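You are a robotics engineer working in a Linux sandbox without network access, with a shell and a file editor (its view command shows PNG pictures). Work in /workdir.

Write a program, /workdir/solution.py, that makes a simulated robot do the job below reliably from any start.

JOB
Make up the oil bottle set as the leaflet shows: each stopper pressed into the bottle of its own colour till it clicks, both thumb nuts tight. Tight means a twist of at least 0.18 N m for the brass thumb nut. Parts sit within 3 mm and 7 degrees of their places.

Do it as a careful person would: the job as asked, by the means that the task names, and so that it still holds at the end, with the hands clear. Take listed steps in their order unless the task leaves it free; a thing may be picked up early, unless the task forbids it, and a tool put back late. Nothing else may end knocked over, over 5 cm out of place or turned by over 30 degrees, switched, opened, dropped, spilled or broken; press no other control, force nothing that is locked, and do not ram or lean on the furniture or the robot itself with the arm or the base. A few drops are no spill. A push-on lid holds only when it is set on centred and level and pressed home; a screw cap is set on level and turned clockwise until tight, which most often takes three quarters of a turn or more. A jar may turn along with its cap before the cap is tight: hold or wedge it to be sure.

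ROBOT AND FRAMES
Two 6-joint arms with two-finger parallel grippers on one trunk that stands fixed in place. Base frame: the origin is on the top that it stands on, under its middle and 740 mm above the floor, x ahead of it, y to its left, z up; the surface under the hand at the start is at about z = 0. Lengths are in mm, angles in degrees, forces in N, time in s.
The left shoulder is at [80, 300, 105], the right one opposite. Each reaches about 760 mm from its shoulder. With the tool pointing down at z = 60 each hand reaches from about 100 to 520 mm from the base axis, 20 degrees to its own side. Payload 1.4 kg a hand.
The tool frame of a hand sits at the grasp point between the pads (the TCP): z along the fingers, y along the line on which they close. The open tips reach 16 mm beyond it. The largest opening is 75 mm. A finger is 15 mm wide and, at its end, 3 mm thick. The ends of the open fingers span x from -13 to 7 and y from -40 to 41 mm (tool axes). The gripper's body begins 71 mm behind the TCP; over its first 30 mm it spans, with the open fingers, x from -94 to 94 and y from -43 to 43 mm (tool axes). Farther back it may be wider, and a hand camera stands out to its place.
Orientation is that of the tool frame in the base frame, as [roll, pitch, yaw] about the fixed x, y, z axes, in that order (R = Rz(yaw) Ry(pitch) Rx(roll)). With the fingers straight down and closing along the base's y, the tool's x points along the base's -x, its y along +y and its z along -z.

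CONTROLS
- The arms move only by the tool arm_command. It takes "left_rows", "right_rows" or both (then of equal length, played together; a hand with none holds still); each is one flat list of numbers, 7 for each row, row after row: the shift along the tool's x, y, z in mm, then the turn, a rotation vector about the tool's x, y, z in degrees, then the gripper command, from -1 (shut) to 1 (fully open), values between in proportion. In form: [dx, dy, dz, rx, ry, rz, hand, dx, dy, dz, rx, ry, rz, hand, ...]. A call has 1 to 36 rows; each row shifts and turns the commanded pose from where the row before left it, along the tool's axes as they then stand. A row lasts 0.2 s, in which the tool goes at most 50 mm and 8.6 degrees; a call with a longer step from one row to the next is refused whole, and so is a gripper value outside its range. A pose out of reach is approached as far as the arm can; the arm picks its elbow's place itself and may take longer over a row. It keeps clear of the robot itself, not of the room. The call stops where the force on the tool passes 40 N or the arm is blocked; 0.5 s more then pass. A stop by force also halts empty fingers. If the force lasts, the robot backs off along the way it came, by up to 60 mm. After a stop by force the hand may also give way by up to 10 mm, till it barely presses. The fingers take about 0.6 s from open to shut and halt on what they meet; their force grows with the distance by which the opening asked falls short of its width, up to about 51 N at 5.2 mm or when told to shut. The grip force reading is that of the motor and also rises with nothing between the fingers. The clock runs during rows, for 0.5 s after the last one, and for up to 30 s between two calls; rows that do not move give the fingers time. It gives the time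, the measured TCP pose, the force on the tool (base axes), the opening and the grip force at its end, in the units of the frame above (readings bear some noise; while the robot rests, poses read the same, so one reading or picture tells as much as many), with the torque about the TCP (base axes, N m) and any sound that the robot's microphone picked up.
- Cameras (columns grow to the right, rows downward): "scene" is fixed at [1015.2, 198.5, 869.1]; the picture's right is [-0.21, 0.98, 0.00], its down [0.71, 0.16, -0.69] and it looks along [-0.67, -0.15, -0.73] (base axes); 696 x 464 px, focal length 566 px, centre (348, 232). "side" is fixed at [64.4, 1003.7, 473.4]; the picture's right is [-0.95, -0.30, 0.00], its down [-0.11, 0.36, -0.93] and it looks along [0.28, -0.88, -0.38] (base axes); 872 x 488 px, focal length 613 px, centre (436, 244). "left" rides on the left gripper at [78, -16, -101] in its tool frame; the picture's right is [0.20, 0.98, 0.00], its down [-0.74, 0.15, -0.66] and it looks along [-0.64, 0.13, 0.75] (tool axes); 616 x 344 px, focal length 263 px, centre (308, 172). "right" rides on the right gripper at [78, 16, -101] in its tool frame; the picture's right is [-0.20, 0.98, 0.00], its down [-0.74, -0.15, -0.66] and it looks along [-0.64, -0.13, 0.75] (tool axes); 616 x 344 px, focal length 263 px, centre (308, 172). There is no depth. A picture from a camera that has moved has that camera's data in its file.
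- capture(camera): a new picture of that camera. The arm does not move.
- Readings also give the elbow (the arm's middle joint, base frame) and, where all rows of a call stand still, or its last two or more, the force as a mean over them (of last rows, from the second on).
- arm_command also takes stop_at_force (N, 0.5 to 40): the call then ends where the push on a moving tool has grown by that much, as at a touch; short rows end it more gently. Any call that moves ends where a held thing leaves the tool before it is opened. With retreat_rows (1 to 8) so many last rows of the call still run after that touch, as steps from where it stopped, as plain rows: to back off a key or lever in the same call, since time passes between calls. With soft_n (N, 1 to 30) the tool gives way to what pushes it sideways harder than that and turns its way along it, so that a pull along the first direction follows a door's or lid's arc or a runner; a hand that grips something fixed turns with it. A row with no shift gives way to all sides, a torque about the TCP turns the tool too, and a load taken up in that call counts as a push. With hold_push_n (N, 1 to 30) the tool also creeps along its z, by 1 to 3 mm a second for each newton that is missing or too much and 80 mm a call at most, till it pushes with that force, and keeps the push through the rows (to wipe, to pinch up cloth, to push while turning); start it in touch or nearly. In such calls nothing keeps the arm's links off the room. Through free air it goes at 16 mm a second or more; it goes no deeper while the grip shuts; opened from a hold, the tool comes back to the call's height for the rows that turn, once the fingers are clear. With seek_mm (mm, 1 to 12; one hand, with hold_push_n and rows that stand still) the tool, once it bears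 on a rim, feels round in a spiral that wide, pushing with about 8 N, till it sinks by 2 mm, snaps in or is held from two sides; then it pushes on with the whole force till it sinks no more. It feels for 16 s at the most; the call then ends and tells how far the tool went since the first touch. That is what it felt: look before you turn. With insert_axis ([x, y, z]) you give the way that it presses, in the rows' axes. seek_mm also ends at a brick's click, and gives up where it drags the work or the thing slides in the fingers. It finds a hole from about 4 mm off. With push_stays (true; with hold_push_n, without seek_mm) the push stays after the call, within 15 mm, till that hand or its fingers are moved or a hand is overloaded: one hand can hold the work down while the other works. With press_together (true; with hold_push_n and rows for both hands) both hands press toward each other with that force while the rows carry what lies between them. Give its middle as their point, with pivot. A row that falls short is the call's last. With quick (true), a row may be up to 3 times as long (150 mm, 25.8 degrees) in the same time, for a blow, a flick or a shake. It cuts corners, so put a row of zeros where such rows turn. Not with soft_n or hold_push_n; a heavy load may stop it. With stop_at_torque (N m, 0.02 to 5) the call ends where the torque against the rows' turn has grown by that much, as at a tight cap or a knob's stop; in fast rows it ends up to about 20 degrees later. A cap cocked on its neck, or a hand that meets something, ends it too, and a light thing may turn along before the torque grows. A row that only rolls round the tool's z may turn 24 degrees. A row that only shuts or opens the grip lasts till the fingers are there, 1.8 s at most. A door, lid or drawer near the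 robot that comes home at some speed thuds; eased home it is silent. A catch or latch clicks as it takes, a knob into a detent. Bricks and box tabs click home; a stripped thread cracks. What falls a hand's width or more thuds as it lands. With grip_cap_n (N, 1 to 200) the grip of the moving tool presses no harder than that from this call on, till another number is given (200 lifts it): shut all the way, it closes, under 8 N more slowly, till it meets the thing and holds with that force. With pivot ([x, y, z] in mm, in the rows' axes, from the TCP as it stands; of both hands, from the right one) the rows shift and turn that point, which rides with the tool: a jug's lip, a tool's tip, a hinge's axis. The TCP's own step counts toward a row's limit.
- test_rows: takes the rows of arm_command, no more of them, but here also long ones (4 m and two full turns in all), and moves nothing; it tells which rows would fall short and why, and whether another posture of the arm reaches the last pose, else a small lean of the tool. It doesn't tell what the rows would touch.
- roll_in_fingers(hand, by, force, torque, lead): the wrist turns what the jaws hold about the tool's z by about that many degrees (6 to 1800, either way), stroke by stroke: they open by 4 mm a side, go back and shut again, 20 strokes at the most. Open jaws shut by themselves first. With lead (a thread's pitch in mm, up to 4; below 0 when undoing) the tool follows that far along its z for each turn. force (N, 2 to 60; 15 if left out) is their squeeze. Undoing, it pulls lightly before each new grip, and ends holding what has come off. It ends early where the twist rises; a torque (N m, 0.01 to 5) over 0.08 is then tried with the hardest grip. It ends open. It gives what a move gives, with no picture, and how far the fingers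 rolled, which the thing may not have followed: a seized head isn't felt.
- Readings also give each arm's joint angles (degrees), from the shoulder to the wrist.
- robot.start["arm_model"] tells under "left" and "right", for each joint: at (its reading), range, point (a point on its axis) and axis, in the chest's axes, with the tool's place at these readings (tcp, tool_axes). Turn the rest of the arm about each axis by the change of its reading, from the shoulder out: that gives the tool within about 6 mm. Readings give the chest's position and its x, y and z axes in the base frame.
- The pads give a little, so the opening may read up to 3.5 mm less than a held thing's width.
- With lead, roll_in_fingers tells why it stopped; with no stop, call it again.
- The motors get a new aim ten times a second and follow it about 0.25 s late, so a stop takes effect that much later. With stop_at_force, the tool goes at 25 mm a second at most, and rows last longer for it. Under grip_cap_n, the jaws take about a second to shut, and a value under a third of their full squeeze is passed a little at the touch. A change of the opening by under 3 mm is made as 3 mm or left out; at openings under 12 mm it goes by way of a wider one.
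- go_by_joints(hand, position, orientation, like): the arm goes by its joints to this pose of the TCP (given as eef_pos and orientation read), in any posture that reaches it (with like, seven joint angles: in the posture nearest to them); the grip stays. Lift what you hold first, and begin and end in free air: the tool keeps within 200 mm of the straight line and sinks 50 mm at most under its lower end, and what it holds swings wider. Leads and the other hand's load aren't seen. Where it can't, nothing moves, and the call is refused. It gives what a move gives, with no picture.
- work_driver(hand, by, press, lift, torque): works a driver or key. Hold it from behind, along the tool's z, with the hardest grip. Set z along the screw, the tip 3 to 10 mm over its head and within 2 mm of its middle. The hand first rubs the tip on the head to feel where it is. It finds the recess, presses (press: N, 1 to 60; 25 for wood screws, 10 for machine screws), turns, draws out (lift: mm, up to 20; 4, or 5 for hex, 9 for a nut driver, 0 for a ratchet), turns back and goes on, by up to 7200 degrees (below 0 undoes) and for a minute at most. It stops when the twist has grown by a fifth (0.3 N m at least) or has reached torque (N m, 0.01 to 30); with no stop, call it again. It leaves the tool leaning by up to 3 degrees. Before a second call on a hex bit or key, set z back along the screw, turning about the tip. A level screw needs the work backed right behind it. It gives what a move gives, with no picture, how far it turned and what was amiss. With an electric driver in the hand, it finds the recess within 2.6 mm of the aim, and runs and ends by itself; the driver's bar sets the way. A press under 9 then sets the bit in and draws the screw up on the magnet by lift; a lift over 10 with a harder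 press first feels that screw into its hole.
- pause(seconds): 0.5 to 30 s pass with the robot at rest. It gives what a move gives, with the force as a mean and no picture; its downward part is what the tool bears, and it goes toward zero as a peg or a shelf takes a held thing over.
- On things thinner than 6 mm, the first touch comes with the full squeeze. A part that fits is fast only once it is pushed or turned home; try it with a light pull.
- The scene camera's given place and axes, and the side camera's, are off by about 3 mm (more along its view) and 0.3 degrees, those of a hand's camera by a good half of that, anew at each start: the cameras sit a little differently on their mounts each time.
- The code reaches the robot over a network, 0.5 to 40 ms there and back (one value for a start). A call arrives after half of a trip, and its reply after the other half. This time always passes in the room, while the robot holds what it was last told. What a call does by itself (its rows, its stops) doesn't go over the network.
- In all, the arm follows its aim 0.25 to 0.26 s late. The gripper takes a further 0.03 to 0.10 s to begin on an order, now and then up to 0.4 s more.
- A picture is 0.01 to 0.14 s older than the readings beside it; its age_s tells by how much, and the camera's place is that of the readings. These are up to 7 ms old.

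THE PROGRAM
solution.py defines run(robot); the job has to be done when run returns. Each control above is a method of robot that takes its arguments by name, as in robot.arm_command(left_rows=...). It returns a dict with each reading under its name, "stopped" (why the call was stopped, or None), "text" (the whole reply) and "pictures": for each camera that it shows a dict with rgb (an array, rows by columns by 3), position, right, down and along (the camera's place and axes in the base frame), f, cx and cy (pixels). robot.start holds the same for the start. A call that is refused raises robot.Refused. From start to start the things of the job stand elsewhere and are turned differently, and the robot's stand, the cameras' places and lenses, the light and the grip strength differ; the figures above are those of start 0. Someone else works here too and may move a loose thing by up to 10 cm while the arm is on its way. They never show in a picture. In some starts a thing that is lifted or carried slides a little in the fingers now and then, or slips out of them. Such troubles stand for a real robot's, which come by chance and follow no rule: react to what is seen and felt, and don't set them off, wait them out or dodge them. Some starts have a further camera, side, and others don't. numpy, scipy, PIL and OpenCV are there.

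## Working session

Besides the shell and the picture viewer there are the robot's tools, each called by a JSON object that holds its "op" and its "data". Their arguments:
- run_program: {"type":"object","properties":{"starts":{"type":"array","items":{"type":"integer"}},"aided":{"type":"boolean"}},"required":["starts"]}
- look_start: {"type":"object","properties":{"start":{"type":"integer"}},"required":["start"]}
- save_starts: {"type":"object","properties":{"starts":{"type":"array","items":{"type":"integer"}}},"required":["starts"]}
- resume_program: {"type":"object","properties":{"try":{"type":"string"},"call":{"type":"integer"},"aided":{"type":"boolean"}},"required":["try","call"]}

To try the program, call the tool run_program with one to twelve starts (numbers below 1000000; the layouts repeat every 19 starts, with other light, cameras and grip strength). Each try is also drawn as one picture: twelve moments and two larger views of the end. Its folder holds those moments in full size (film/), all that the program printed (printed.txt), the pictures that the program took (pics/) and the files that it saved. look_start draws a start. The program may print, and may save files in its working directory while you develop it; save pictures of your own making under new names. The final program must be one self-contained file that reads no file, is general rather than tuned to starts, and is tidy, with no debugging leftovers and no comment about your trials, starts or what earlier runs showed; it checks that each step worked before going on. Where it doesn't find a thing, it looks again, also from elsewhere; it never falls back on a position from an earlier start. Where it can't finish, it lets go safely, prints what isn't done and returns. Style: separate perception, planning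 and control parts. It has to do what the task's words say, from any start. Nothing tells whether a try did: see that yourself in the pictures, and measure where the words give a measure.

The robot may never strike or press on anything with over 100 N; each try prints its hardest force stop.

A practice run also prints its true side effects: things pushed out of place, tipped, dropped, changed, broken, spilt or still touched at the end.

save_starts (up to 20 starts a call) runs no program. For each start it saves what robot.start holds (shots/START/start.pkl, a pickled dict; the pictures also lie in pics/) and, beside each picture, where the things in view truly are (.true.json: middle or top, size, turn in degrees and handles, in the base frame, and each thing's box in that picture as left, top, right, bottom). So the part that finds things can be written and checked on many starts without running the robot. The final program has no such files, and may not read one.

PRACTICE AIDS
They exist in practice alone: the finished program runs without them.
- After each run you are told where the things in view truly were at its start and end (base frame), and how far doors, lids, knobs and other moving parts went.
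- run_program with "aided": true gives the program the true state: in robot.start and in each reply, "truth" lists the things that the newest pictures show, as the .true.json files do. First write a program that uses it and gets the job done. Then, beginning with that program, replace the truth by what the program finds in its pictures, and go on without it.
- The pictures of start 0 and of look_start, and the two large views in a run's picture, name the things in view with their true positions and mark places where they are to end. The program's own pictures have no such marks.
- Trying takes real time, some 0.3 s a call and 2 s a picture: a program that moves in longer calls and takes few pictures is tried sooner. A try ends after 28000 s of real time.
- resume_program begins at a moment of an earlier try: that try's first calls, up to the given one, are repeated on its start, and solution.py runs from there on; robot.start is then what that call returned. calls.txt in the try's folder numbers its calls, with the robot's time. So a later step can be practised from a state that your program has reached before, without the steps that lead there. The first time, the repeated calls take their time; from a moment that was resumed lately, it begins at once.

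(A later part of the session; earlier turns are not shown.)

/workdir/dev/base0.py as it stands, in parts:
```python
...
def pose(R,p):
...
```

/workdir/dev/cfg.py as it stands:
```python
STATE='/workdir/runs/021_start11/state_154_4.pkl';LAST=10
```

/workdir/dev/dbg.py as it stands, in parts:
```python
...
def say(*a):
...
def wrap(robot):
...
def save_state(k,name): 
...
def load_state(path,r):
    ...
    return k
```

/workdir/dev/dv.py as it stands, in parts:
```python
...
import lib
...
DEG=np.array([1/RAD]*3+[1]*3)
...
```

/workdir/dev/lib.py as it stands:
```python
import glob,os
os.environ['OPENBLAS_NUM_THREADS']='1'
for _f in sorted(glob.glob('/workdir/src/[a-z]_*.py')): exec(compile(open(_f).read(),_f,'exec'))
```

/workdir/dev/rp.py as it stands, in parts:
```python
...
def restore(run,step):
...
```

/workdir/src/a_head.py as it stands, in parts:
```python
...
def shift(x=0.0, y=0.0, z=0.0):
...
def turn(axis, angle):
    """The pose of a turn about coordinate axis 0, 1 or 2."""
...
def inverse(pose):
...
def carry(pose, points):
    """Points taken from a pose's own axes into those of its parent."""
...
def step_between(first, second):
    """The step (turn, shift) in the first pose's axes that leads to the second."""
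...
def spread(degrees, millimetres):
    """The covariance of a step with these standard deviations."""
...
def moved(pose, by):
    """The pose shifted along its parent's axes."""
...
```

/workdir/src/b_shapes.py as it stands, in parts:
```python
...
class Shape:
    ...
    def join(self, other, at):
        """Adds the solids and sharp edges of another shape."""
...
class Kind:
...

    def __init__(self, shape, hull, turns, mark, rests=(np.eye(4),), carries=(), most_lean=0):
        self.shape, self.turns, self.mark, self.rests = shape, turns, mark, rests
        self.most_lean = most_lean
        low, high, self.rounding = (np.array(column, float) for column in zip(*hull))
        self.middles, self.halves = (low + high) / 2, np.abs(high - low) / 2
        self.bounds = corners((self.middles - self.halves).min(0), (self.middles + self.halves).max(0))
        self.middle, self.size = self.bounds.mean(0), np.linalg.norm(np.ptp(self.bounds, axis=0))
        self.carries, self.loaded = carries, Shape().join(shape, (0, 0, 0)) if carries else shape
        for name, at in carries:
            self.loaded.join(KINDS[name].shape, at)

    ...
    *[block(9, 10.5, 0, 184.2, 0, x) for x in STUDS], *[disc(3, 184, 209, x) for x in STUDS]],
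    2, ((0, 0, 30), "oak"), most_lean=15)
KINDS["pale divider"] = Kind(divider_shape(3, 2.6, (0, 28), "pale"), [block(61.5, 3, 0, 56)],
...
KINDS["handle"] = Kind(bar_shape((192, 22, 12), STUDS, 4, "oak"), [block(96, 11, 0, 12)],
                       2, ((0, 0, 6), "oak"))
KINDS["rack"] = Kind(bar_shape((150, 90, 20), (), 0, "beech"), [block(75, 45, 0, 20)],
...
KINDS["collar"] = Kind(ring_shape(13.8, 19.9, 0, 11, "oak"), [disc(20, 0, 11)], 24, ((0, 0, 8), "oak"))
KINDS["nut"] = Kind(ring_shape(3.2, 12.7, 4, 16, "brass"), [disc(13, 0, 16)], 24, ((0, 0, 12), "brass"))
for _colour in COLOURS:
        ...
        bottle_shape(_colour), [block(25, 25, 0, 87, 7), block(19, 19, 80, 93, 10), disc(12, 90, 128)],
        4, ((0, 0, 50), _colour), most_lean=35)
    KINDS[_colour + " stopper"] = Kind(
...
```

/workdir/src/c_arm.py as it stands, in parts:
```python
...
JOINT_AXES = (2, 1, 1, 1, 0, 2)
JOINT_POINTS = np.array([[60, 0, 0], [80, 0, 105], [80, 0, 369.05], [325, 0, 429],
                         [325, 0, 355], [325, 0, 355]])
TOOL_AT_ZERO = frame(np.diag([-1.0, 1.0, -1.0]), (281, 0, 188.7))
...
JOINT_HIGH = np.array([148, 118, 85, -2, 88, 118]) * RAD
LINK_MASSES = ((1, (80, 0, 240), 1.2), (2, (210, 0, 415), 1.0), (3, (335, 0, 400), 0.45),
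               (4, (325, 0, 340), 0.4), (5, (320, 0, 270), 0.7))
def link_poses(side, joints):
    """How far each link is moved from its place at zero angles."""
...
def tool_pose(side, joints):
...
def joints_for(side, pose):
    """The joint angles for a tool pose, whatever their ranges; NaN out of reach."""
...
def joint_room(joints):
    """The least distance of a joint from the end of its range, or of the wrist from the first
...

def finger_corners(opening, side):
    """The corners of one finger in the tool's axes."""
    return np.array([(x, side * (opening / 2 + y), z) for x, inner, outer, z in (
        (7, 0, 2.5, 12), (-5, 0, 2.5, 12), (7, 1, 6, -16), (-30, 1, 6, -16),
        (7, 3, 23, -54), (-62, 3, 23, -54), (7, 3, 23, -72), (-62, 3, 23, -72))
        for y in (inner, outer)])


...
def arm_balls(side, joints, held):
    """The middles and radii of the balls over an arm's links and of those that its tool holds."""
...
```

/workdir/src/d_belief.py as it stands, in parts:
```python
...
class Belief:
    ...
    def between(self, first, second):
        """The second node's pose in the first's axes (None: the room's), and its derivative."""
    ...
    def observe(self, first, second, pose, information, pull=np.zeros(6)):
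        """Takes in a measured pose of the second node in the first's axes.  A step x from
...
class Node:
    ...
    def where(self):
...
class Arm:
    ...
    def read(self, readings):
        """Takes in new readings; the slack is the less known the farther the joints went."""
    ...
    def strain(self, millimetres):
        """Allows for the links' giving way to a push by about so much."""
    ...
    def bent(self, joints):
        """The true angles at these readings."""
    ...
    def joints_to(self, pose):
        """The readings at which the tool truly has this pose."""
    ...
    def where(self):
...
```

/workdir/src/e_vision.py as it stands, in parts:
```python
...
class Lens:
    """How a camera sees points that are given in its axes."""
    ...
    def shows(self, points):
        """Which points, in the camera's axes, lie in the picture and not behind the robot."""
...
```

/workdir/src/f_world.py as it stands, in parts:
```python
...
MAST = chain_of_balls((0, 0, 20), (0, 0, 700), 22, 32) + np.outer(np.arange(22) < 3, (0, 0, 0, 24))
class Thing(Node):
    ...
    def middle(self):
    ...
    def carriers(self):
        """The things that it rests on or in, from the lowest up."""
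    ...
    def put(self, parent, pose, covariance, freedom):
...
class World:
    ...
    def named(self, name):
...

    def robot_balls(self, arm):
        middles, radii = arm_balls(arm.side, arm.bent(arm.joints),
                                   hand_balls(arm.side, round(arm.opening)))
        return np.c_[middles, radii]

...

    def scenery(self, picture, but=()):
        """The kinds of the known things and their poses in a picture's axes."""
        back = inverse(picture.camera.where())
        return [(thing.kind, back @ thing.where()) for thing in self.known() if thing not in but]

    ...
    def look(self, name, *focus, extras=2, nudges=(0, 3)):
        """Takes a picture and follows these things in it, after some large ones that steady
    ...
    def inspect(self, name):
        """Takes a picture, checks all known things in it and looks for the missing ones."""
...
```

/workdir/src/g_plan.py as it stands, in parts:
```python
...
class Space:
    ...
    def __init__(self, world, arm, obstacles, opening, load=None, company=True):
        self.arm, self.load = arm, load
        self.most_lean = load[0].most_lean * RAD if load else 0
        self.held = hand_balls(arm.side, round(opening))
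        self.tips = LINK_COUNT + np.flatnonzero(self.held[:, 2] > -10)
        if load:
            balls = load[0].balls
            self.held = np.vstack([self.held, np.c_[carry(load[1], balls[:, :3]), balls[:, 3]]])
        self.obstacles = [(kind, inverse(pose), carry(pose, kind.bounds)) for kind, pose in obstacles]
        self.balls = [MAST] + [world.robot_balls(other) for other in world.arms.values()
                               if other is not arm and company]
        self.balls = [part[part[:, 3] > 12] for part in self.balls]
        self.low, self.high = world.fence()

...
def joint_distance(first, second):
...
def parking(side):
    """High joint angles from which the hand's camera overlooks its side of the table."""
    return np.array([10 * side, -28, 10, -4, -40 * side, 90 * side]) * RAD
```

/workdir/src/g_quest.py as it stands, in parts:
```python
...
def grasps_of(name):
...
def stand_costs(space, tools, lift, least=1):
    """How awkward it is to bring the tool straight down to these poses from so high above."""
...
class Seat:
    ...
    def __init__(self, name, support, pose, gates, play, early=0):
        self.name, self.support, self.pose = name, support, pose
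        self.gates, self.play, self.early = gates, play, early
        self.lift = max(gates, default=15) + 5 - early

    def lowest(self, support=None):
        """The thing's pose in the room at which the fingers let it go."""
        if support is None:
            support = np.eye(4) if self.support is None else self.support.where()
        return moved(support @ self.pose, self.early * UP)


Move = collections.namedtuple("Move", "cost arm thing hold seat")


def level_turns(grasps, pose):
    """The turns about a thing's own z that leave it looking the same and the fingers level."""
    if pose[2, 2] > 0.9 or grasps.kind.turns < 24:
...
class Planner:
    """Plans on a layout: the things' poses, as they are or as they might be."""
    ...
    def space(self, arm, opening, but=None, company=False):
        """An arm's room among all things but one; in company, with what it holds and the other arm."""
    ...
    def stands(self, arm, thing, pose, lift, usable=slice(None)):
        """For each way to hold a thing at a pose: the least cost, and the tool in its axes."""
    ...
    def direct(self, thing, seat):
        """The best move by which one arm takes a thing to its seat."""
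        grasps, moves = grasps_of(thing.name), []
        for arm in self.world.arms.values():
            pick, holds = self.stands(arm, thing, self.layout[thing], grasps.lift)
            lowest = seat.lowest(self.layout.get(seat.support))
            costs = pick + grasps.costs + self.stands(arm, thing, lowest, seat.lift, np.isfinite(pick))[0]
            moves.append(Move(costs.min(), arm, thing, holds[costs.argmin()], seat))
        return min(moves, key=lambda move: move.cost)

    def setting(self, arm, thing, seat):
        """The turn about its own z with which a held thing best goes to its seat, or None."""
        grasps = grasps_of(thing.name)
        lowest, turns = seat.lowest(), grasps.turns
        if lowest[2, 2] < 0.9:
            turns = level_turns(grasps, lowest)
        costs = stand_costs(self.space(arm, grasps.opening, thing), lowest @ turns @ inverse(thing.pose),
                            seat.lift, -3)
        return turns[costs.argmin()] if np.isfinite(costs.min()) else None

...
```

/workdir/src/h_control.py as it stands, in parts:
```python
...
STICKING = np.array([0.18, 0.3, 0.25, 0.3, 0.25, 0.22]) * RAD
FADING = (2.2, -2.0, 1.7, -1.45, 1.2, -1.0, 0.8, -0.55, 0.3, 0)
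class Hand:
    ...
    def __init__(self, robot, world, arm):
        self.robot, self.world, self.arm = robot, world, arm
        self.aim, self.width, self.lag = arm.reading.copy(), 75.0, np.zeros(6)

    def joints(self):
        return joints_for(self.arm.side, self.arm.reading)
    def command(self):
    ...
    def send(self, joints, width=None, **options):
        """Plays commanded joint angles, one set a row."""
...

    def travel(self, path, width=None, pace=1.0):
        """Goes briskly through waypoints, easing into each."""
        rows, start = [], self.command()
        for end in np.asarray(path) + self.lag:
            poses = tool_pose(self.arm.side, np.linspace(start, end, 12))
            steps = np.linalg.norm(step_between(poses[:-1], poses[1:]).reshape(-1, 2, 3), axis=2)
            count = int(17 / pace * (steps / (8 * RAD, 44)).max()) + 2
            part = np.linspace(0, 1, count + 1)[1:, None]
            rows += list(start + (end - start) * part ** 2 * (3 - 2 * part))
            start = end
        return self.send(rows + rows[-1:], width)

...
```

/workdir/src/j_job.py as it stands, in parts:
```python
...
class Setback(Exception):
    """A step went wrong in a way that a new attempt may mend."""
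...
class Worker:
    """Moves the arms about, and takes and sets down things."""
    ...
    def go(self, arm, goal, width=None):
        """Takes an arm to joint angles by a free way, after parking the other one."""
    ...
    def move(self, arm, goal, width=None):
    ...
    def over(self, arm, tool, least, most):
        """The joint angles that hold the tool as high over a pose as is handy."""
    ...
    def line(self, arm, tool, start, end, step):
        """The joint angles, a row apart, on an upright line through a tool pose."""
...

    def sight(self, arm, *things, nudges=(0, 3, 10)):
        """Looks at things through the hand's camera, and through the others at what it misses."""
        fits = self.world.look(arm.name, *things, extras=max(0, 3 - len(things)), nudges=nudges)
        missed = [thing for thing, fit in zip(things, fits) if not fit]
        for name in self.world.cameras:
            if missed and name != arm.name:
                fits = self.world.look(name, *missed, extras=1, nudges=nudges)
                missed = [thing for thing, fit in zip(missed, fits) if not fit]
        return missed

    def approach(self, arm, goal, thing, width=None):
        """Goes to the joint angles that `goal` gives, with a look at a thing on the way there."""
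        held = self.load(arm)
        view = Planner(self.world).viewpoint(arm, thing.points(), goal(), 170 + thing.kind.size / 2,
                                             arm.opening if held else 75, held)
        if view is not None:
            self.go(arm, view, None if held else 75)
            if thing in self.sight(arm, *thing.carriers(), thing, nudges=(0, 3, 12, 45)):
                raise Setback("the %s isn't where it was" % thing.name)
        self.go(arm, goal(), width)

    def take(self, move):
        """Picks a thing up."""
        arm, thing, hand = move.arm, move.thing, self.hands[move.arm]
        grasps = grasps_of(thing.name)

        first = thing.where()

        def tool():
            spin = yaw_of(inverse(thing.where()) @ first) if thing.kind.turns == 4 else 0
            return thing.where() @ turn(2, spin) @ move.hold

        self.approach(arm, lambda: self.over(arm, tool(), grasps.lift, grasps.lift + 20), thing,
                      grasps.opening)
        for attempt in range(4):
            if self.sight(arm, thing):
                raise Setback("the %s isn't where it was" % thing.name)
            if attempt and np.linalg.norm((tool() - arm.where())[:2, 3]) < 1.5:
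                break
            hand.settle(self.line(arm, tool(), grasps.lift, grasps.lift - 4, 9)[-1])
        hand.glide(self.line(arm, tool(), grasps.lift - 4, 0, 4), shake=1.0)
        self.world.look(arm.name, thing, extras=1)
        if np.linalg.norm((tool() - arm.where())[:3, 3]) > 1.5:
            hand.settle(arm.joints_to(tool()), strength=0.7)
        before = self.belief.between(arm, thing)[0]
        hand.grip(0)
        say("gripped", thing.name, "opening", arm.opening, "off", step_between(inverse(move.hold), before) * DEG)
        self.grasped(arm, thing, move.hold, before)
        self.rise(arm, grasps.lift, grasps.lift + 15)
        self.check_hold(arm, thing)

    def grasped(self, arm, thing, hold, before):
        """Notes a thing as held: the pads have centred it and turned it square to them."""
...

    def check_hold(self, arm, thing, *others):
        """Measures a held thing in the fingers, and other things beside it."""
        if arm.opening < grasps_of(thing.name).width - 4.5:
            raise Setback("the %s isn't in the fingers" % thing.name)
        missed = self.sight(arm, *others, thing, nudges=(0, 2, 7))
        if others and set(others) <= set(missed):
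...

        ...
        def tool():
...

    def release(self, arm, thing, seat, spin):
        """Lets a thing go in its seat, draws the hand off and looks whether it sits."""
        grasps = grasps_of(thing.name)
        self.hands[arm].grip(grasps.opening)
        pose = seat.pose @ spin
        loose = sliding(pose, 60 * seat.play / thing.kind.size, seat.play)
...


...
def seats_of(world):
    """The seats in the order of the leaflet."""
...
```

```bash
cd /workdir; python3 - <<'EOF'
p='src/c_arm.py';s=open(p).read()
s=s.replace('''def finger_corners(''','''def giving_way(side, joints, force, twist=(0, 0, 0)):
    """How far the soft joints give way to a force (N) and a twist (N m) on the tool."""
    links = link_poses(side, joints)
    tip = carry(links[-1], TOOL_AT_ZERO[:3, 3])
    return np.stack([dot(link[..., :3, axis], np.cross(tip - carry(link, point), force) / 1000 + twist)
                     for link, axis, point in zip(links, JOINT_AXES, JOINT_POINTS)], -1) / STIFFNESS


def finger_corners(''')
s=s.replace('''LINK_MASSES =''','''STIFFNESS = np.array([80, 80, 80, 10, 10, 10])
LINK_MASSES =''')
open(p,'w').write(s)
p='src/h_control.py';s=open(p).read()
a=s.index('    def travel(')
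s=s[:a]+'''    def led(self, joints, push=0.0):
        """The command that holds these angles against the load's weight, or pushes down there."""
        force = np.multiply.outer(push - self.weight, UP)
        return joints + self.lag - giving_way(self.arm.side, joints, -force) * -1

    def travel(self, path, width=None, pace=1.0):
        """Goes briskly through waypoints, easing into each."""
        rows, start = [], self.command()
        for end in self.led(np.asarray(path)):
            poses = tool_pose(self.arm.side, np.linspace(start, end, 12))
            steps = np.linalg.norm(step_between(poses[:-1], poses[1:]).reshape(-1, 2, 3), axis=2)
            count = int(17 / pace * (steps / (8 * RAD, 44)).max()) + 2
            part = np.linspace(0, 1, count + 1)[1:, None]
            rows += list(start + (end - start) * part ** 2 * (3 - 2 * part))
            start = end
        return self.send(rows + rows[-1:], width)

    def settle(self, target, width=None, strength=1.0):
        """Goes the short way to joint angles in free air and shakes the joints into place."""
        goal = self.led(target)
        way = np.where(goal > self.command(), 1, -1)
        count = int(joint_distance(target, self.joints()) / (1.5 * RAD))
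        rows = list(np.linspace(self.command(), goal, count + 1)[1:])
        rows += [goal + way * STICKING * size for size in FADING if abs(size) <= 2.2 * strength]
        reply = self.send(rows, width)
        if not reply["stopped"]:
            self.lag += 0.3 * np.clip(target - self.joints(), -0.4 * RAD, 0.4 * RAD)
        return reply

    def glide(self, targets, width=None, shake=1.3, push=0.0, **options):
        """Goes through joint angles, one set a row, keeping the joints from sticking."""
        signs = (-1) ** (np.arange(len(targets))[:, None] + np.array([0, 0, 1, 0, 0, 1]))
        goals = self.led(targets, push)
        rows = list(goals + signs * STICKING * shake)
        tail = [goals[-1] + signs[-1] * STICKING * shake * size for size in (-0.7, 0.4, 0)]
        return self.send(rows + (tail if shake else rows[-1:]), width, **options)

    def grip(self, width, **options):
        return self.send([self.command()] * 4, width, **options)
'''
s=s.replace('''        force = np.multiply.outer(push - self.weight, UP)
        return joints + self.lag - giving_way(self.arm.side, joints, -force) * -1
''','''        force = np.multiply.outer(push - self.weight, UP)
        return joints + self.lag - giving_way(self.arm.side, joints, force)
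''')
s=s.replace('''        self.aim, self.width, self.lag = arm.reading.copy(), 75.0, np.zeros(6)
''','''        self.aim, self.width, self.lag = arm.reading.copy(), 75.0, np.zeros(6)
        self.weight = 0.0
''')
open(p,'w').write(s)
p='src/b_shapes.py';s=open(p).read()
s=s.replace('''carries=(), most_lean=0):
        self.shape, self.turns, self.mark, self.rests = shape, turns, mark, rests
        self.most_lean = most_lean''','''carries=(), most_lean=0,
                 weight=0.1):
        self.shape, self.turns, self.mark, self.rests = shape, turns, mark, rests
        self.most_lean, self.weight = most_lean, weight''')
s=s.replace('''2, ((0, 0, 30), "oak"), most_lean=15)''','''2, ((0, 0, 30), "oak"), most_lean=15, weight=3.8)''')
s=s.replace('''most_lean=35)''','''most_lean=35, weight=2.3)''')
s=s.replace('''                       2, ((0, 0, 6), "oak"))''','''                       2, ((0, 0, 6), "oak"), weight=0.4)''')
s=s.replace('''24, ((0, 0, 12), "brass"))''','''24, ((0, 0, 12), "brass"),
                    weight=0.4)''')
open(p,'w').write(s)
p='src/j_job.py';s=open(p).read()
s=s.replace('''        self.grasped(arm, thing, move.hold, before)
''','''        self.grasped(arm, thing, move.hold, before)
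        hand.weight = thing.kind.weight
''')
s=s.replace('''        self.hands[arm].grip(grasps.opening)
''','''        hand = self.hands[arm]
        hand.weight = 0.0
        hand.glide(hand.joints()[None], shake=0.7)
        hand.grip(grasps.opening)
''')
open(p,'w').write(s)
EOF
cat > dev/pr4.py <<'EOF'
from dbg import *
import traceback
exec(open('/workdir/dev/cfg.py').read())
def tr(robot,key):
    return [(t['centre'],t['yaw'],t['tilt']) for t in robot.truth or [] if key in t['name']]
def begin(robot):
    k=Worker(robot);w=k.world
    for h in k.hands.values():
        q=h.joints();q[1]-=25*RAD;h.travel([q,parking(h.arm.side)])
    for c in ['scene','side','left','right']:
        if c in w.cameras: w.inspect(c)
    return k
def pick(k,seat):
    w=k.world
    ms=[Planner(w).direct(t,seat) for t in w.named(seat.name) if t.found and (t.parent is None or t.parent.name in('rack','rest'))]
    m=min(ms,key=lambda m:m.cost)
    say('==',seat.name,m.arm.name,'%.1f'%m.cost,step_between(np.eye(4),m.hold@inverse(POINTING_DOWN))*DEG)
    return m
def run(robot):
    robot=wrap(robot)
    k=load_state(STATE,robot) if STATE else begin(robot);w=k.world
    S=seats_of(w)
    for i in STEPS:
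        seat=S[i];save_state(k,str(i));m=pick(k,seat)
        if not np.isfinite(m.cost): continue
        try:
            k.take(m)
            if seat.name=='nut': save_state(k,'held');return
            sp=k.seat(m.arm,m.thing,seat);k.release(m.arm,m.thing,seat,sp)
        except Setback as e: say('SETBACK',e);break
EOF
echo "STATE=None;STEPS=[14,15]" > dev/cfg.py; sed -i 's/pr2/pr4/' solution.py
```

```text
(no output)
```

{"op": "run_program", "data": {"starts": [11]}}

```text
start 11: the program ran to its end; ended at 81 s after 44 calls; force stops 0; side effects: none; picture: runs/023_start11/film.png
truly, at the start (base frame, mm): oak caddy middle [239.0, 10.0, 105.0], turned 80.0 degrees; pale divider middle [279.0, 232.0, 34.0], turned -76.0 degrees; dark divider middle [325.0, 244.0, 34.0], turned -76.0 degrees; oak handle middle [491.0, 310.0, 29.0], turned -85.0 degrees; green oil bottle middle [237.0, -351.0, 64.0], turned -1.0 degrees; cork drip collar middle [320.0, -333.0, 6.0], turned 170.0 degrees; black oil bottle middle [376.0, -156.0, 64.0], turned 148.0 degrees; cork drip collar middle [575.0, -209.0, 6.0], turned 136.0 degrees; white oil bottle middle [394.0, -250.0, 64.0], turned -87.0 degrees; cork drip collar middle [505.0, -426.0, 6.0], turned 26.0 degrees; blue oil bottle middle [577.0, -126.0, 64.0], turned 54.0 degrees; cork drip collar middle [286.0, -227.0, 6.0], turned 158.0 degrees; brass thumb nut middle [401.0, 487.0, 8.0], turned 8.0 degrees; brass thumb nut middle [175.0, 269.0, 8.0], turned -36.0 degrees; green stopper middle [191.0, 154.0, 13.0], turned 103.0 degrees; black stopper middle [452.0, 133.0, 14.0], turned 147.0 degrees
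truly, at the end (base frame, mm): oak caddy middle [239.0, 10.0, 105.0], turned 80.0 degrees; pale divider middle [279.0, 232.0, 34.0], turned -76.0 degrees; dark divider middle [325.0, 244.0, 34.0], turned -76.0 degrees; oak handle middle [239.0, 9.0, 191.0], turned -100.0 degrees; green oil bottle middle [237.0, -351.0, 64.0], turned -1.0 degrees; cork drip collar middle [320.0, -333.0, 6.0], turned 170.0 degrees; black oil bottle middle [376.0, -156.0, 64.0], turned 148.0 degrees; cork drip collar middle [575.0, -209.0, 6.0], turned 136.0 degrees; white oil bottle middle [394.0, -250.0, 64.0], turned -87.0 degrees; cork drip collar middle [505.0, -426.0, 6.0], turned 26.0 degrees; blue oil bottle middle [577.0, -126.0, 64.0], turned 54.0 degrees; cork drip collar middle [286.0, -227.0, 6.0], turned 158.0 degrees; brass thumb nut middle [401.0, 487.0, 8.0], turned 8.0 degrees; brass thumb nut middle [175.0, 269.0, 8.0], turned -36.0 degrees; green stopper middle [191.0, 154.0, 13.0], turned 103.0 degrees; black stopper middle [452.0, 133.0, 14.0], turned 147.0 degrees
```

```bash
cd /workdir; cat runs/023_start11/say.txt | head -50; tail -5 runs/023_start11/printed.txt; ls runs/023_start11
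```

```text
14 #6 p4 == handle left 1.2 [46.6 -0.0 173.9 4.4 -0.0 12.6]
27 #17 p8 gripped handle opening 21.1 off [0.1 -0.0 -0.1 -0.1 -0.4 -0.4]
42 #27 p14    miss [0.1 0.1 -0.3 -0.5 0.8 30.3]
47 #30 p16    miss [-1.4 0.9 -0.1 -1.0 -0.5 26.6]
47 #30 p16   gate 25 height 26.6 force [-1.6 0.8 2.2]
51 #34 p18    miss [0.1 -0.0 -0.1 -0.1 -0.3 28.0]
55 #36 p19    miss [0.2 -0.2 0.1 -0.1 -0.2 15.9]
55 #36 p19   gate 25 height 15.9 force [0.3 -1.3 -0.3]
58 #38 p20    miss [-0.6 0.2 0.0 -1.0 -0.4 1.7]
58 #38 p20   down 1.7 force [0.3 -0.7 1.7]
61 #42 p21 released handle 0.94 [-0.0 0.0 0.1 -0.2 -0.2 0.1]
61 #42 p21 == nut right 4.3 [19.6 -25.6 73.2 -1.4 -5.2 18.3]
70 #44 p21 SETBACK no free way for the right arm
calls.txt
film
film.png
log.pk
ov
pics
printed.txt
say.txt
solution.py
state_42_15.pkl
state_6_14.pkl
```

```bash
cd /workdir; cat > dev/t1.py <<'EOF'
from rp import *
k=restore('023','15');w=k.world;seat=seats_of(w)[15]
for t in w.things: print(t.name,t.found and t.middle().round(),round(t.credit,1),end='; ')
print()
P=Planner(w)
for t in w.named('nut'):
    for arm in w.arms.values():
        g=grasps_of('nut');print(t.middle(),arm.name,P.stands(arm,t,t.where(),g.lift)[0].round(1),P.stands(arm,t,seat.lowest(),seat.lift)[0].round(1))
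EOF
python3 dev/t1.py; python3 dev/ov.py 023 "[14,16,19,21]" 0.7
```

```text
caddy [237.  12. 105.] 3.0; rack [300. 241.  10.] 3.0; rest [490. 314.  11.] 3.0; block [413. 304.  12.] 3.0; leaflet [704. 390. 123.] 3.0; pale divider [276. 235.  34.] 3.0; dark divider [323. 247.  34.] 3.0; handle [237.  12. 190.] 1.0; black bottle [ 374. -154.   64.] 3.0; green bottle [ 235. -347.   64.] 3.0; blue bottle [ 575. -124.   64.] 3.0; white bottle [ 392. -248.   64.] 3.0; collar [ 503. -423.    5.] 3.0; collar [ 284. -225.    5.] 3.0; collar [ 319. -331.    5.] 2.0; collar False 0.0; nut [172. 272.   8.] 2.0; nut [399. 491.   8.] 2.0; black stopper [450. 136.  13.] 3.0; green stopper [188. 157.  14.] 3.0; blue stopper [203. 470.  14.] 2.0; white stopper [385. 176.  13.] 3.0; 
[171.72 271.87   8.  ] left [1.4 1.4 1.2 1.1 1.  0.9 0.8 0.7 0.6 0.6 0.7 0.7 0.7 0.7 0.8] [2.3 2.3 3.  5.4 inf inf inf inf inf inf inf inf inf inf 7.6]
[171.72 271.87   8.  ] right [1.3 1.2 1.2 inf inf inf inf inf inf inf inf inf inf inf inf] [ 2.5  2.4  2.4  2.7  4.8  inf  inf  inf  inf  inf  inf  inf  inf 12.8  8.2]
[398.95 491.19   8.  ] left [1.3 1.3 1.2 1.1 1.  0.9 0.8 0.7 0.6 0.6 0.7 0.7 0.7 0.7 0.8] [2.3 2.3 3.  5.4 inf inf inf inf inf inf inf inf inf inf 7.6]
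[398.95 491.19   8.  ] right [inf inf inf inf inf inf inf inf inf inf inf inf inf inf inf] [ 2.5  2.4  2.4  2.7  4.8  inf  inf  inf  inf  inf  inf  inf  inf 12.8  8.2]
```

View /workdir/v/a.jpg

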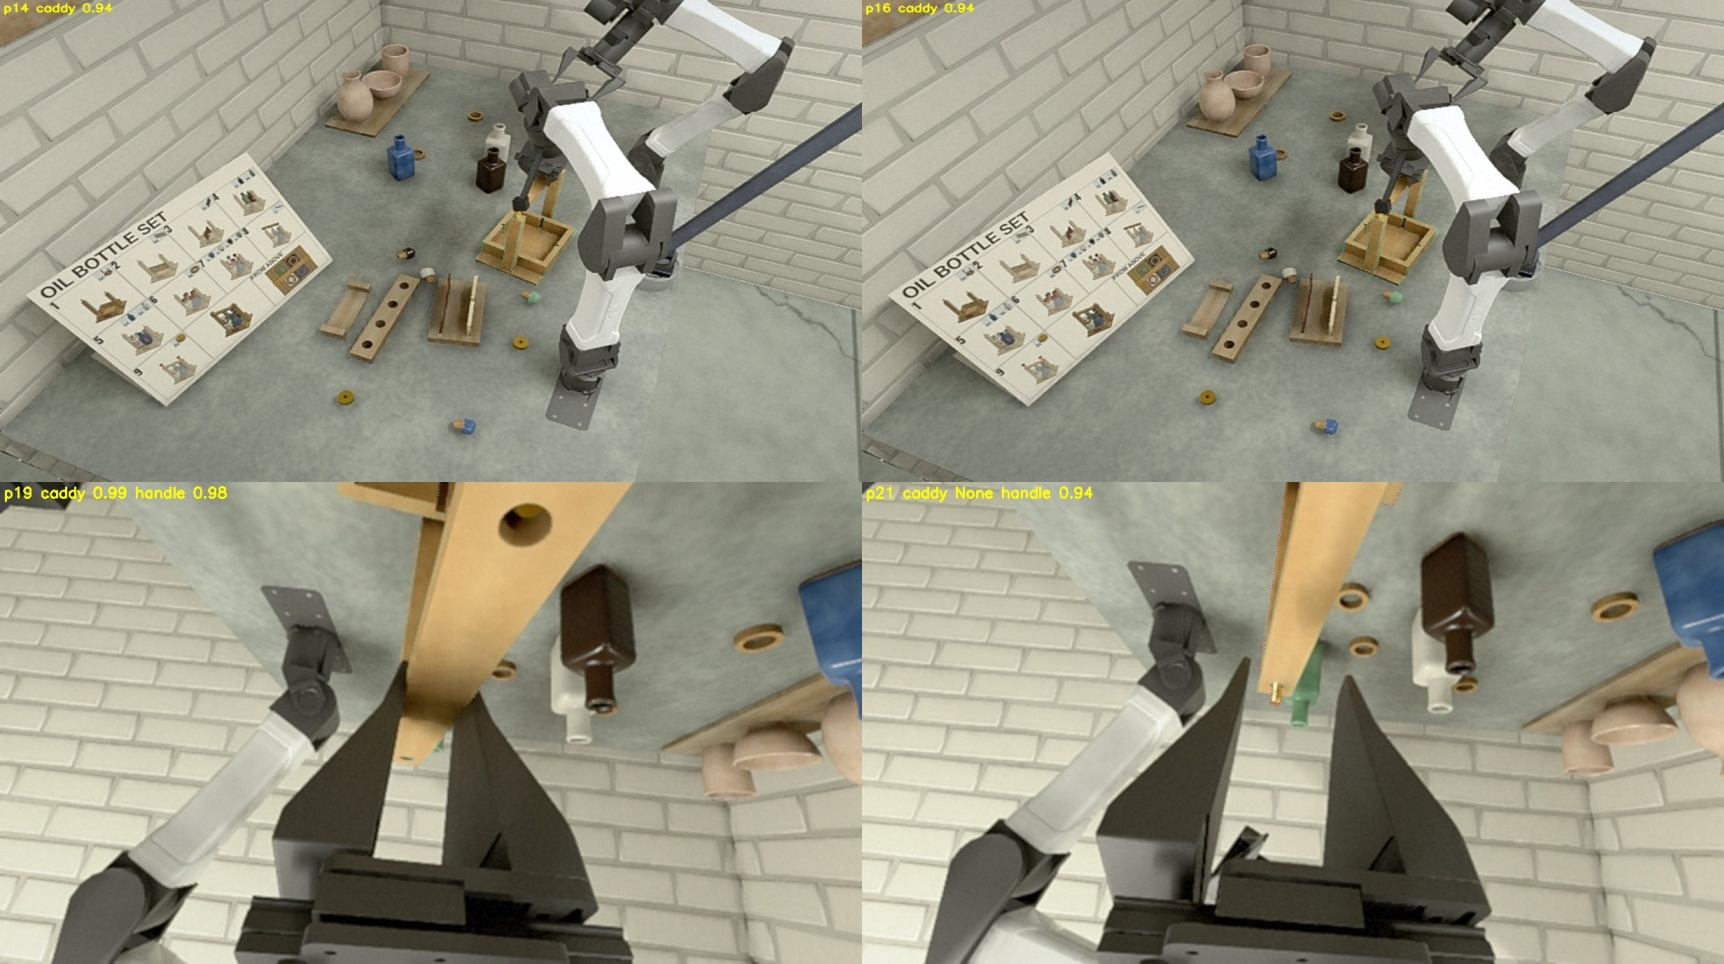

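```bash
cd /workdir; cat > dev/t2.py <<'EOF'
from dv import *
for r in (200,280,360,440):
  for z in (220,):
    print('r',r,'z',z)
    for tilt in (-70,-60,-50,-40,-30,-20,-10,30,45,60):
        az=np.arange(-180,180,5)*RAD
        T=shift(60+r,300,z-11)@turn(2,az)@shift(z=11)@POINTING_DOWN@turn(1,tilt*RAD)@shift(1,0,-9)
        ro=joint_room(joints_for(1,T))
        print('%4d'%tilt,''.join('#' if x>4*RAD else '+' if x>1*RAD else '.' for x in ro))
EOF
python3 dev/t2.py
```

```text
r 200 z 220
 -70 .............................#####++.++#####............................
 -60 ............................#################...........................
 -50 ...........................###################..........................
 -40 ...........................###################..........................
 -30 ...........................+#################+..........................
 -20 ..............................++++#####++++.............................
 -10 ........................................................................
  30 ........................................................................
  45 .....++...........................................................++....
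  60 ....##+...........................................................+##...
r 280 z 220
 -70 .........................#######################........................
 -60 ........................+#######################+.......................
 -50 ........................#########################.......................
 -40 ........................+#######################+.......................
 -30 .........................+#####################+........................
 -20 ...........................++###############++..........................
 -10 ........................................................................
  30 .........##+.................................................+##........
  45 ........+###+...............................................+###+.......
  60 ........+####...............................................####+.......
r 360 z 220
 -70 .......................###########################......................
 -60 .......................###########################......................
 -50 .......................+#########################+......................
 -40 ........................#########################.......................
 -30 .........................+#####################+........................
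 -20 .............................+++#########+++............................
 -10 ........................................................................
  30 ..........+##...............................................##+.........
  45 ..........####.............................................####.........
  60 ..........####.............................................####.........
r 440 z 220
 -70 .......................###########################......................
 -60 .......................###########################......................
 -50 ........................#########################.......................
 -40 .........................+#####################+........................
 -30 ............................+###############+...........................
 -20 ........................................................................
 -10 ........................................................................
  30 ...........#.................................................#..........
  45 ...........###.............................................###..........
  60 ...........###+...........................................+###..........
```

```bash
cd /workdir; python3 - <<'EOF'
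p='src/g_plan.py';s=open(p).read()
s=s.replace('''        self.balls = [MAST] + [world.robot_balls(other) for other in world.arms.values()
                               if other is not arm and company]
''','''        self.balls = [MAST] + [world.robot_balls(other, None if company else parking(other.side))
                               for other in world.arms.values() if other is not arm]
''')
s=s.replace('''np.array([10 * side, -28, 10, -4, -40 * side, 90 * side])''','''np.array([10 * side, -48, 16, -4, -30 * side, 90 * side])''')
open(p,'w').write(s)
p='src/f_world.py';s=open(p).read()
s=s.replace('''    def robot_balls(self, arm):
        middles, radii = arm_balls(arm.side, arm.bent(arm.joints),
''','''    def robot_balls(self, arm, joints=None):
        middles, radii = arm_balls(arm.side, arm.bent(arm.joints if joints is None else joints),
''')
open(p,'w').write(s)
EOF
cat >> dev/pr4.py <<'EOF'
def nutexp(robot,k):
    w=k.world;seat=seats_of(w)[15];nut=[t for t in w.named('nut') if isinstance(t.parent,Arm)][0];arm=nut.parent;hand=k.hands[arm]
    g=grasps_of('nut');angles=np.arange(72)*5*RAD
    def sweep(hold):
        sp=Planner(w).space(arm,g.opening,nut)
        ok=np.isfinite(stand_costs(sp,seat.lowest()@turn(2,-angles)@hold,16))
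        runs=[np.argmin(np.roll(ok,-i)) for i in range(72)];i=int(np.argmax(runs));return -angles[i],runs[i]*5*RAD-5*RAD
    hold=inverse(nut.pose);a0,span=sweep(hold);say('sweep',a0/RAD,span/RAD)
    spin=turn(2,a0)
    def tool(a=0): return seat.lowest()@turn(2,a0-a)@inverse(nut.pose)
    def miss():
        m=step_between(seat.lowest()@spin,nut.where());say('  miss',m*DEG,'F',arm.force,arm.torque,tr(robot,'nut')[:2],tr(robot,'caddy'));return m
    k.approach(arm,lambda:k.over(arm,tool(),18,30),w['caddy'])
    k.check_hold(arm,nut,w['caddy'],w['handle']);miss()
    for i in range(3):
        hand.settle(k.line(arm,tool(),18,16.5,9)[-1]);k.check_hold(arm,nut,w['caddy'],w['handle']);m=miss()
        if np.hypot(*m[3:5])<.7: break
    hand.glide(k.line(arm,tool(),16.5,6,1.3));arm.strain(1.5);k.check_hold(arm,nut,w['caddy'],w['handle']);m=miss()
    h=m[5];hold=inverse(nut.pose)
    for stroke in range(NS):
        A=np.linspace(0,span,int(span/(7.5*RAD))+2)
        path=lambda A,h:arm.joints_to(moved(seat.lowest()@turn(2,a0-A)@hold,h*UP))
        r=hand.glide(path(A[1:],h),shake=.5,push=2.0);say('stroke',stroke,r['text'][-120:].replace('\n','|'),(hand.command()-hand.joints())/RAD)
        arm.strain(1.5);w.look(arm.name,w['caddy'],w['handle'],nut,extras=0);m=miss();h=m[5]
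        hand.glide(path(A[-1:],h),shake=.5);hand.grip(g.opening)
        nut.put(w['caddy'],seat.pose@shift(z=h)@turn(2,a0),spread(1,(.5,.5,1)),spread(1,(.3,.3,1)))
        hand.glide(path(A[::-1][1:],h),shake=.5);w.look(arm.name,w['caddy'],w['handle'],nut,extras=0);m=miss();h=m[5]
        hand.settle(path(A[:1],h)[0],strength=.7);hand.grip(0)
        nut.put(arm,inverse(hold),spread(1,1),spread(1,.5))
_run=run
def run(robot):
    _run(robot);robot=S['r'];nutexp(robot,KK[0])
KK=[]
_ss=save_state
def save_state(k,n): KK[:]=[k];_ss(k,n)
EOF
echo "STATE=None;STEPS=[14,15];NS=8" > dev/cfg.py; sed -i 's/    S=seats_of(w)/    SS=seats_of(w)/; s/seat=S\[i\]/seat=SS[i]/' dev/pr4.py
```

```text
(no output)
```

{"op": "run_program", "data": {"starts": [11], "aided": true}}

```text
start 11: the program crashed; ended at 117 s after 84 calls; force stops 0; side effects: os handle is still touched; picture: runs/024_start11/film.png
truly, at the start (base frame, mm): oak caddy middle [239.0, 10.0, 105.0], turned 80.0 degrees; pale divider middle [279.0, 232.0, 34.0], turned -76.0 degrees; dark divider middle [325.0, 244.0, 34.0], turned -76.0 degrees; oak handle middle [491.0, 310.0, 29.0], turned -85.0 degrees; green oil bottle middle [237.0, -351.0, 64.0], turned -1.0 degrees; cork drip collar middle [320.0, -333.0, 6.0], turned 170.0 degrees; black oil bottle middle [376.0, -156.0, 64.0], turned 148.0 degrees; cork drip collar middle [575.0, -209.0, 6.0], turned 136.0 degrees; white oil bottle middle [394.0, -250.0, 64.0], turned -87.0 degrees; cork drip collar middle [505.0, -426.0, 6.0], turned 26.0 degrees; blue oil bottle middle [577.0, -126.0, 64.0], turned 54.0 degrees; cork drip collar middle [286.0, -227.0, 6.0], turned 158.0 degrees; brass thumb nut middle [401.0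, 487.0, 8.0], turned 8.0 degrees; brass thumb nut middle [175.0, 269.0, 8.0], turned -36.0 degrees; green stopper middle [191.0, 154.0, 13.0], turned 103.0 degrees; black stopper middle [452.0, 133.0, 14.0], turned 147.0 degrees
truly, at the end (base frame, mm): oak caddy middle [239.0, 10.0, 105.0], turned 80.0 degrees; pale divider middle [279.0, 232.0, 34.0], turned -76.0 degrees; dark divider middle [325.0, 244.0, 34.0], turned -76.0 degrees; oak handle middle [241.0, 6.0, 216.0], turned -100.0 degrees; green oil bottle middle [237.0, -351.0, 64.0], turned -1.0 degrees; cork drip collar middle [320.0, -333.0, 6.0], turned 170.0 degrees; black oil bottle middle [376.0, -156.0, 64.0], turned 148.0 degrees; cork drip collar middle [575.0, -209.0, 6.0], turned 136.0 degrees; white oil bottle middle [394.0, -250.0, 64.0], turned -87.0 degrees; cork drip collar middle [505.0, -426.0, 6.0], turned 26.0 degrees; blue oil bottle middle [577.0, -126.0, 64.0], turned 54.0 degrees; cork drip collar middle [286.0, -227.0, 6.0], turned 158.0 degrees; brass thumb nut middle [401.0, 487.0, 8.0], turned 8.0 degrees; brass thumb nut middle [175.0, 269.0, 8.0], turned -36.0 degrees; green stopper middle [191.0, 154.0, 13.0], turned 103.0 degrees; black stopper middle [452.0, 133.0, 14.0], turned 147.0 degrees
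Traceback (most recent call last):
  File "/workdir/dev/pr4.py", line 62, in run
    _run(robot);robot=S['r'];nutexp(robot,KK[0])
                             ~~~~~~^^^^^^^^^^^^^
  File "/workdir/dev/pr4.py", line 32, in nutexp
    w=k.world;seat=seats_of(w)[15];nut=[t for t in w.named('nut') if isinstance(t.parent,Arm)][0];arm=nut.parent;hand=k.hands[arm]
                                       ~~~~~~~~~~~~~~~~~~~~~~~~~~~~~~~~~~~~~~~~~~~~~~~~~~~~~~~^^^
IndexError: list index out of range
```

```bash
cd /workdir; cat runs/024_start11/say.txt | cut -c1-260| head -60; tail -5 runs/024_start11/printed.txt
```

```text
15 #6 p4 == handle left 1.2 [46.6 -0.0 173.9 4.4 -0.0 12.6]
30 #19 p9 gripped handle opening 21.1 off [0.1 0.1 -0.1 -0.5 -0.2 0.6]
45 #29 p15    miss [0.2 0.0 -0.1 -0.5 1.3 29.1]
48 #32 p17    miss [0.1 -0.1 -0.0 0.9 0.0 28.2]
52 #35 p19    miss [-1.4 1.0 0.2 -0.3 -0.4 27.2]
52 #35 p19   gate 25 height 27.2 force [1.6 -1.2 5.3]
57 #39 p21    miss [0.0 -0.1 -0.1 0.4 0.3 29.7]
61 #42 p23    miss [-1.7 1.0 0.1 -0.7 -0.4 27.4]
61 #42 p23   gate 25 height 27.4 force [0.5 -0.8 4.9]
65 #46 p25    miss [0.3 -0.2 0.0 -0.0 1.2 27.8]
69 #49 p27    miss [-1.7 1.0 0.2 -1.2 -0.5 27.6]
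69 #49 p27   gate 25 height 27.6 force [1.7 -1.3 6.2]
74 #53 p29    miss [-0.1 -0.1 -0.1 -0.7 0.5 29.4]
78 #56 p31    miss [-1.6 1.1 0.1 -0.3 -0.0 27.3]
78 #56 p31   gate 25 height 27.3 force [-0.3 -0.7 3.6]
82 #60 p33    miss [-0.1 -0.1 -0.0 0.6 0.5 31.0]
86 #63 p35    miss [-1.1 0.1 0.2 -0.3 0.2 26.3]
86 #63 p35   gate 25 height 26.3 force [0.6 0.2 4.2]
91 #67 p37    miss [-0.0 0.1 0.2 -0.4 0.1 28.0]
95 #70 p39    miss [-1.6 0.9 0.1 -0.8 -1.0 27.5]
95 #70 p39   gate 25 height 27.5 force [-1.5 0.5 2.4]
100 #74 p41    miss [0.2 -0.2 0.1 0.6 -0.2 29.8]
104 #77 p43    miss [-1.6 1.0 0.1 -0.2 -0.5 27.9]
104 #77 p43   gate 25 height 27.9 force [-0.8 0.5 4.0]
109 #81 p45    miss [-0.0 -0.0 0.0 0.2 0.3 30.5]
113 #84 p47    miss [-1.7 1.1 0.0 -0.4 0.0 27.8]
113 #84 p47   gate 25 height 27.8 force [-1.2 1.4 2.1]
113 #84 p47 SETBACK the handle doesn't go in
                             ~~~~~~^^^^^^^^^^^^^
  File "/workdir/dev/pr4.py", line 32, in nutexp
    w=k.world;seat=seats_of(w)[15];nut=[t for t in w.named('nut') if isinstance(t.parent,Arm)][0];arm=nut.parent;hand=k.hands[arm]
                                       ~~~~~~~~~~~~~~~~~~~~~~~~~~~~~~~~~~~~~~~~~~~~~~~~~~~~~~~^^^
IndexError: list index out of range
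```

```bash
cd /workdir; python3 - <<'EOF'
p='src/j_job.py';s=open(p).read()
a=s.index('    def sight(');b=s.index('    def approach(')
s=s[:a]+'''    def sight(self, arm, *things, nudges=(0, 3, 10), everywhere=False):
        """Looks at things through the hand's camera, and through the others if it misses one.
        Gives those that none has seen."""
        missed = set(things)
        for name in sorted(self.world.cameras, key=lambda name: name != arm.name):
            if name == arm.name or (missed or everywhere) and self.world.faces(name, things[-1]):
                fits = self.world.look(name, *things, extras=max(0, 3 - len(things)), nudges=nudges)
                missed -= {thing for thing, fit in zip(things, fits) if fit}
        return missed

'''+s[b:]
a=s.index('    def check_hold(');b=s.index('    def release(')
s=s[:a]+'''    def check_hold(self, arm, thing, *others, everywhere=False):
        """Measures a held thing in the fingers, and other things beside it."""
        if arm.opening < grasps_of(thing.name).width - 4.5:
            raise Setback("the %s isn't in the fingers" % thing.name)
        missed = self.sight(arm, *others, thing, nudges=(0, 2, 7), everywhere=everywhere)
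        if others and set(others) <= missed:
            raise Setback("the %s isn't where it was" % others[-1].name)


class Insertion:
    """Brings a held thing down into its seat, by eye and by feel."""

    def __init__(self, worker, arm, thing, seat, spin):
        self.worker, self.arm, self.hand = worker, arm, worker.hands[arm]
        self.thing, self.seat, self.spin = thing, seat, spin
        self.supports = [*seat.support.carriers(), seat.support] if seat.support else []

    def goal(self):
        return self.seat.place() @ self.spin

    def tool(self):
        return self.goal() @ inverse(self.thing.pose)

    def miss(self):
        """How far the thing is off sideways, at worst, and how high it is."""
        points = self.thing.points()
        off = points - carry(self.goal() @ inverse(self.thing.where()), points)
        say("   miss", step_between(self.goal(), self.thing.where()) * DEG, "F", self.arm.force)
        return np.linalg.norm(off[:, :2], axis=1).max(), off[:, 2].mean()

    def look(self, everywhere=False):
        self.worker.check_hold(self.arm, self.thing, *self.supports, everywhere=everywhere)
        return self.miss()

    def lower(self, start, end, step, **options):
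        return self.hand.glide(self.worker.line(self.arm, self.tool(), start, end, step), **options)

    def align(self, height):
        for _ in range(3):
            self.hand.settle(self.worker.line(self.arm, self.tool(), height + 1, height, 9)[-1])
            if self.look()[0] < self.seat.play + 0.5:
                break

    def feel(self, height, radius, phase):
        """Rubs the thing lightly round a spiral where it bears on a rim."""
        part = np.linspace(0, 1, 33)
        angle = phase + 2 * np.pi * (1.2 + radius / 2) * part ** 0.7
        offsets = np.c_[np.cos(angle), np.sin(angle), 0 * part] * radius * part[:, None] ** 0.6
        twist = np.sin(17 * part) * 2 * radius / self.thing.kind.size * (self.thing.kind.turns < 24)
        tools = moved(self.goal() @ turn(2, twist) @ inverse(self.thing.pose), offsets + height * UP)
        joints = self.arm.joints_to(tools)
        usable = joint_room(joints) > 0
        if usable.any():
            self.hand.glide(joints[usable], shake=1.0, push=np.minimum(part * 20, 2.0)[usable])

    def note_inside(self):
        """Tells the filter that the thing is within its play of the seat, sideways."""
        support = self.seat.support
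        pose = self.thing.belief.between(support, self.thing)[0]
        pose[:2, 3] = self.seat.pose[:2, 3]
        information = np.diag([0, 0, 0, 1, 1, 0]) / (0.3 + 0.7 * self.seat.play) ** 2
        self.thing.belief.observe(support, self.thing, pose, information)

    def pass_gate(self, gate, height):
        """Gets the thing past one rim, from a height over it; gives the height that it reaches."""
        first = gate == self.seat.gates[0]
        for attempt in range(6):
            if not gate + 3 < height < gate + 9:
                self.lower(height, gate + 4, 5)
            if first or attempt:
                self.align(gate + 4)
            self.lower(gate + 4, max(gate - 9, -2), 1.3)
            self.arm.strain(1.5)
            height = self.look()[1]
            if height > gate - 3:
                height = self.look(everywhere=True)[1]
                self.feel(height - 1, min(2 + attempt, 5), 2.4 * attempt)
                self.arm.strain(1.5)
                height = self.look()[1]
                say("  felt")
            say("  gate", gate, "height %.1f" % height)
            if height < gate - 3:
                self.note_inside()
                return height
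        raise Setback("the %s doesn't go in" % self.thing.name)

    def carry_out(self):
        worker, seat = self.worker, self.seat
        worker.approach(self.arm, lambda: worker.over(self.arm, self.tool(), seat.lift, seat.lift + 18),
                        seat.support)
        height = self.look(everywhere=True)[1]
        for gate in seat.gates:
            height = self.pass_gate(gate, height)
        self.lower(height, seat.early - 2, 3.5)
        self.arm.strain(1.5)
        return self.look()[1]


class Worker(Worker):
    def seat(self, arm, thing, seat):
        spin = Planner(self.world).setting(arm, thing, seat)
        if spin is None:
            raise Setback("no way to set down the %s as it is held" % thing.name)
        say("  down %.1f" % Insertion(self, arm, thing, seat, spin).carry_out())
        return spin

'''+s[b:]
open(p,'w').write(s)
p='src/g_quest.py';s=open(p).read()
a=s.index('        self.lift = max(gates');b=s.index('Move = coll')
s=s[:a]+'''        self.lift = max(gates, default=15) + 5

    def place(self, support=None):
        """The seated thing's pose in the room."""
        if support is None:
            support = np.eye(4) if self.support is None else self.support.where()
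        return support @ self.pose

    def lowest(self, support=None):
        """The thing's pose at which the fingers let it go."""
        return moved(self.place(support), self.early * UP)


'''+s[b:]
s=s.replace('self.stands(arm, thing, lowest, seat.lift, np.isfinite(pick))[0]','self.stands(arm, thing, lowest, seat.lift - seat.early, np.isfinite(pick))[0]')
s=s.replace('''                            seat.lift, -3)''','''                            seat.lift - seat.early, -3)''')
open(p,'w').write(s)
p='src/f_world.py';s=open(p).read()
s=s.replace('''    def scenery(''','''    def faces(self, name, thing):
        """Whether a thing lies within a camera's picture."""
        camera = self.cameras[name]
        return Lens(camera.data, []).shows(carry(inverse(camera.where()), thing.points())).any()

    def scenery(''')
open(p,'w').write(s)
EOF
sed -i 's/STEPS=\[14,15\]/STEPS=[14,15]/' dev/cfg.py
```

```text
(no output)
```

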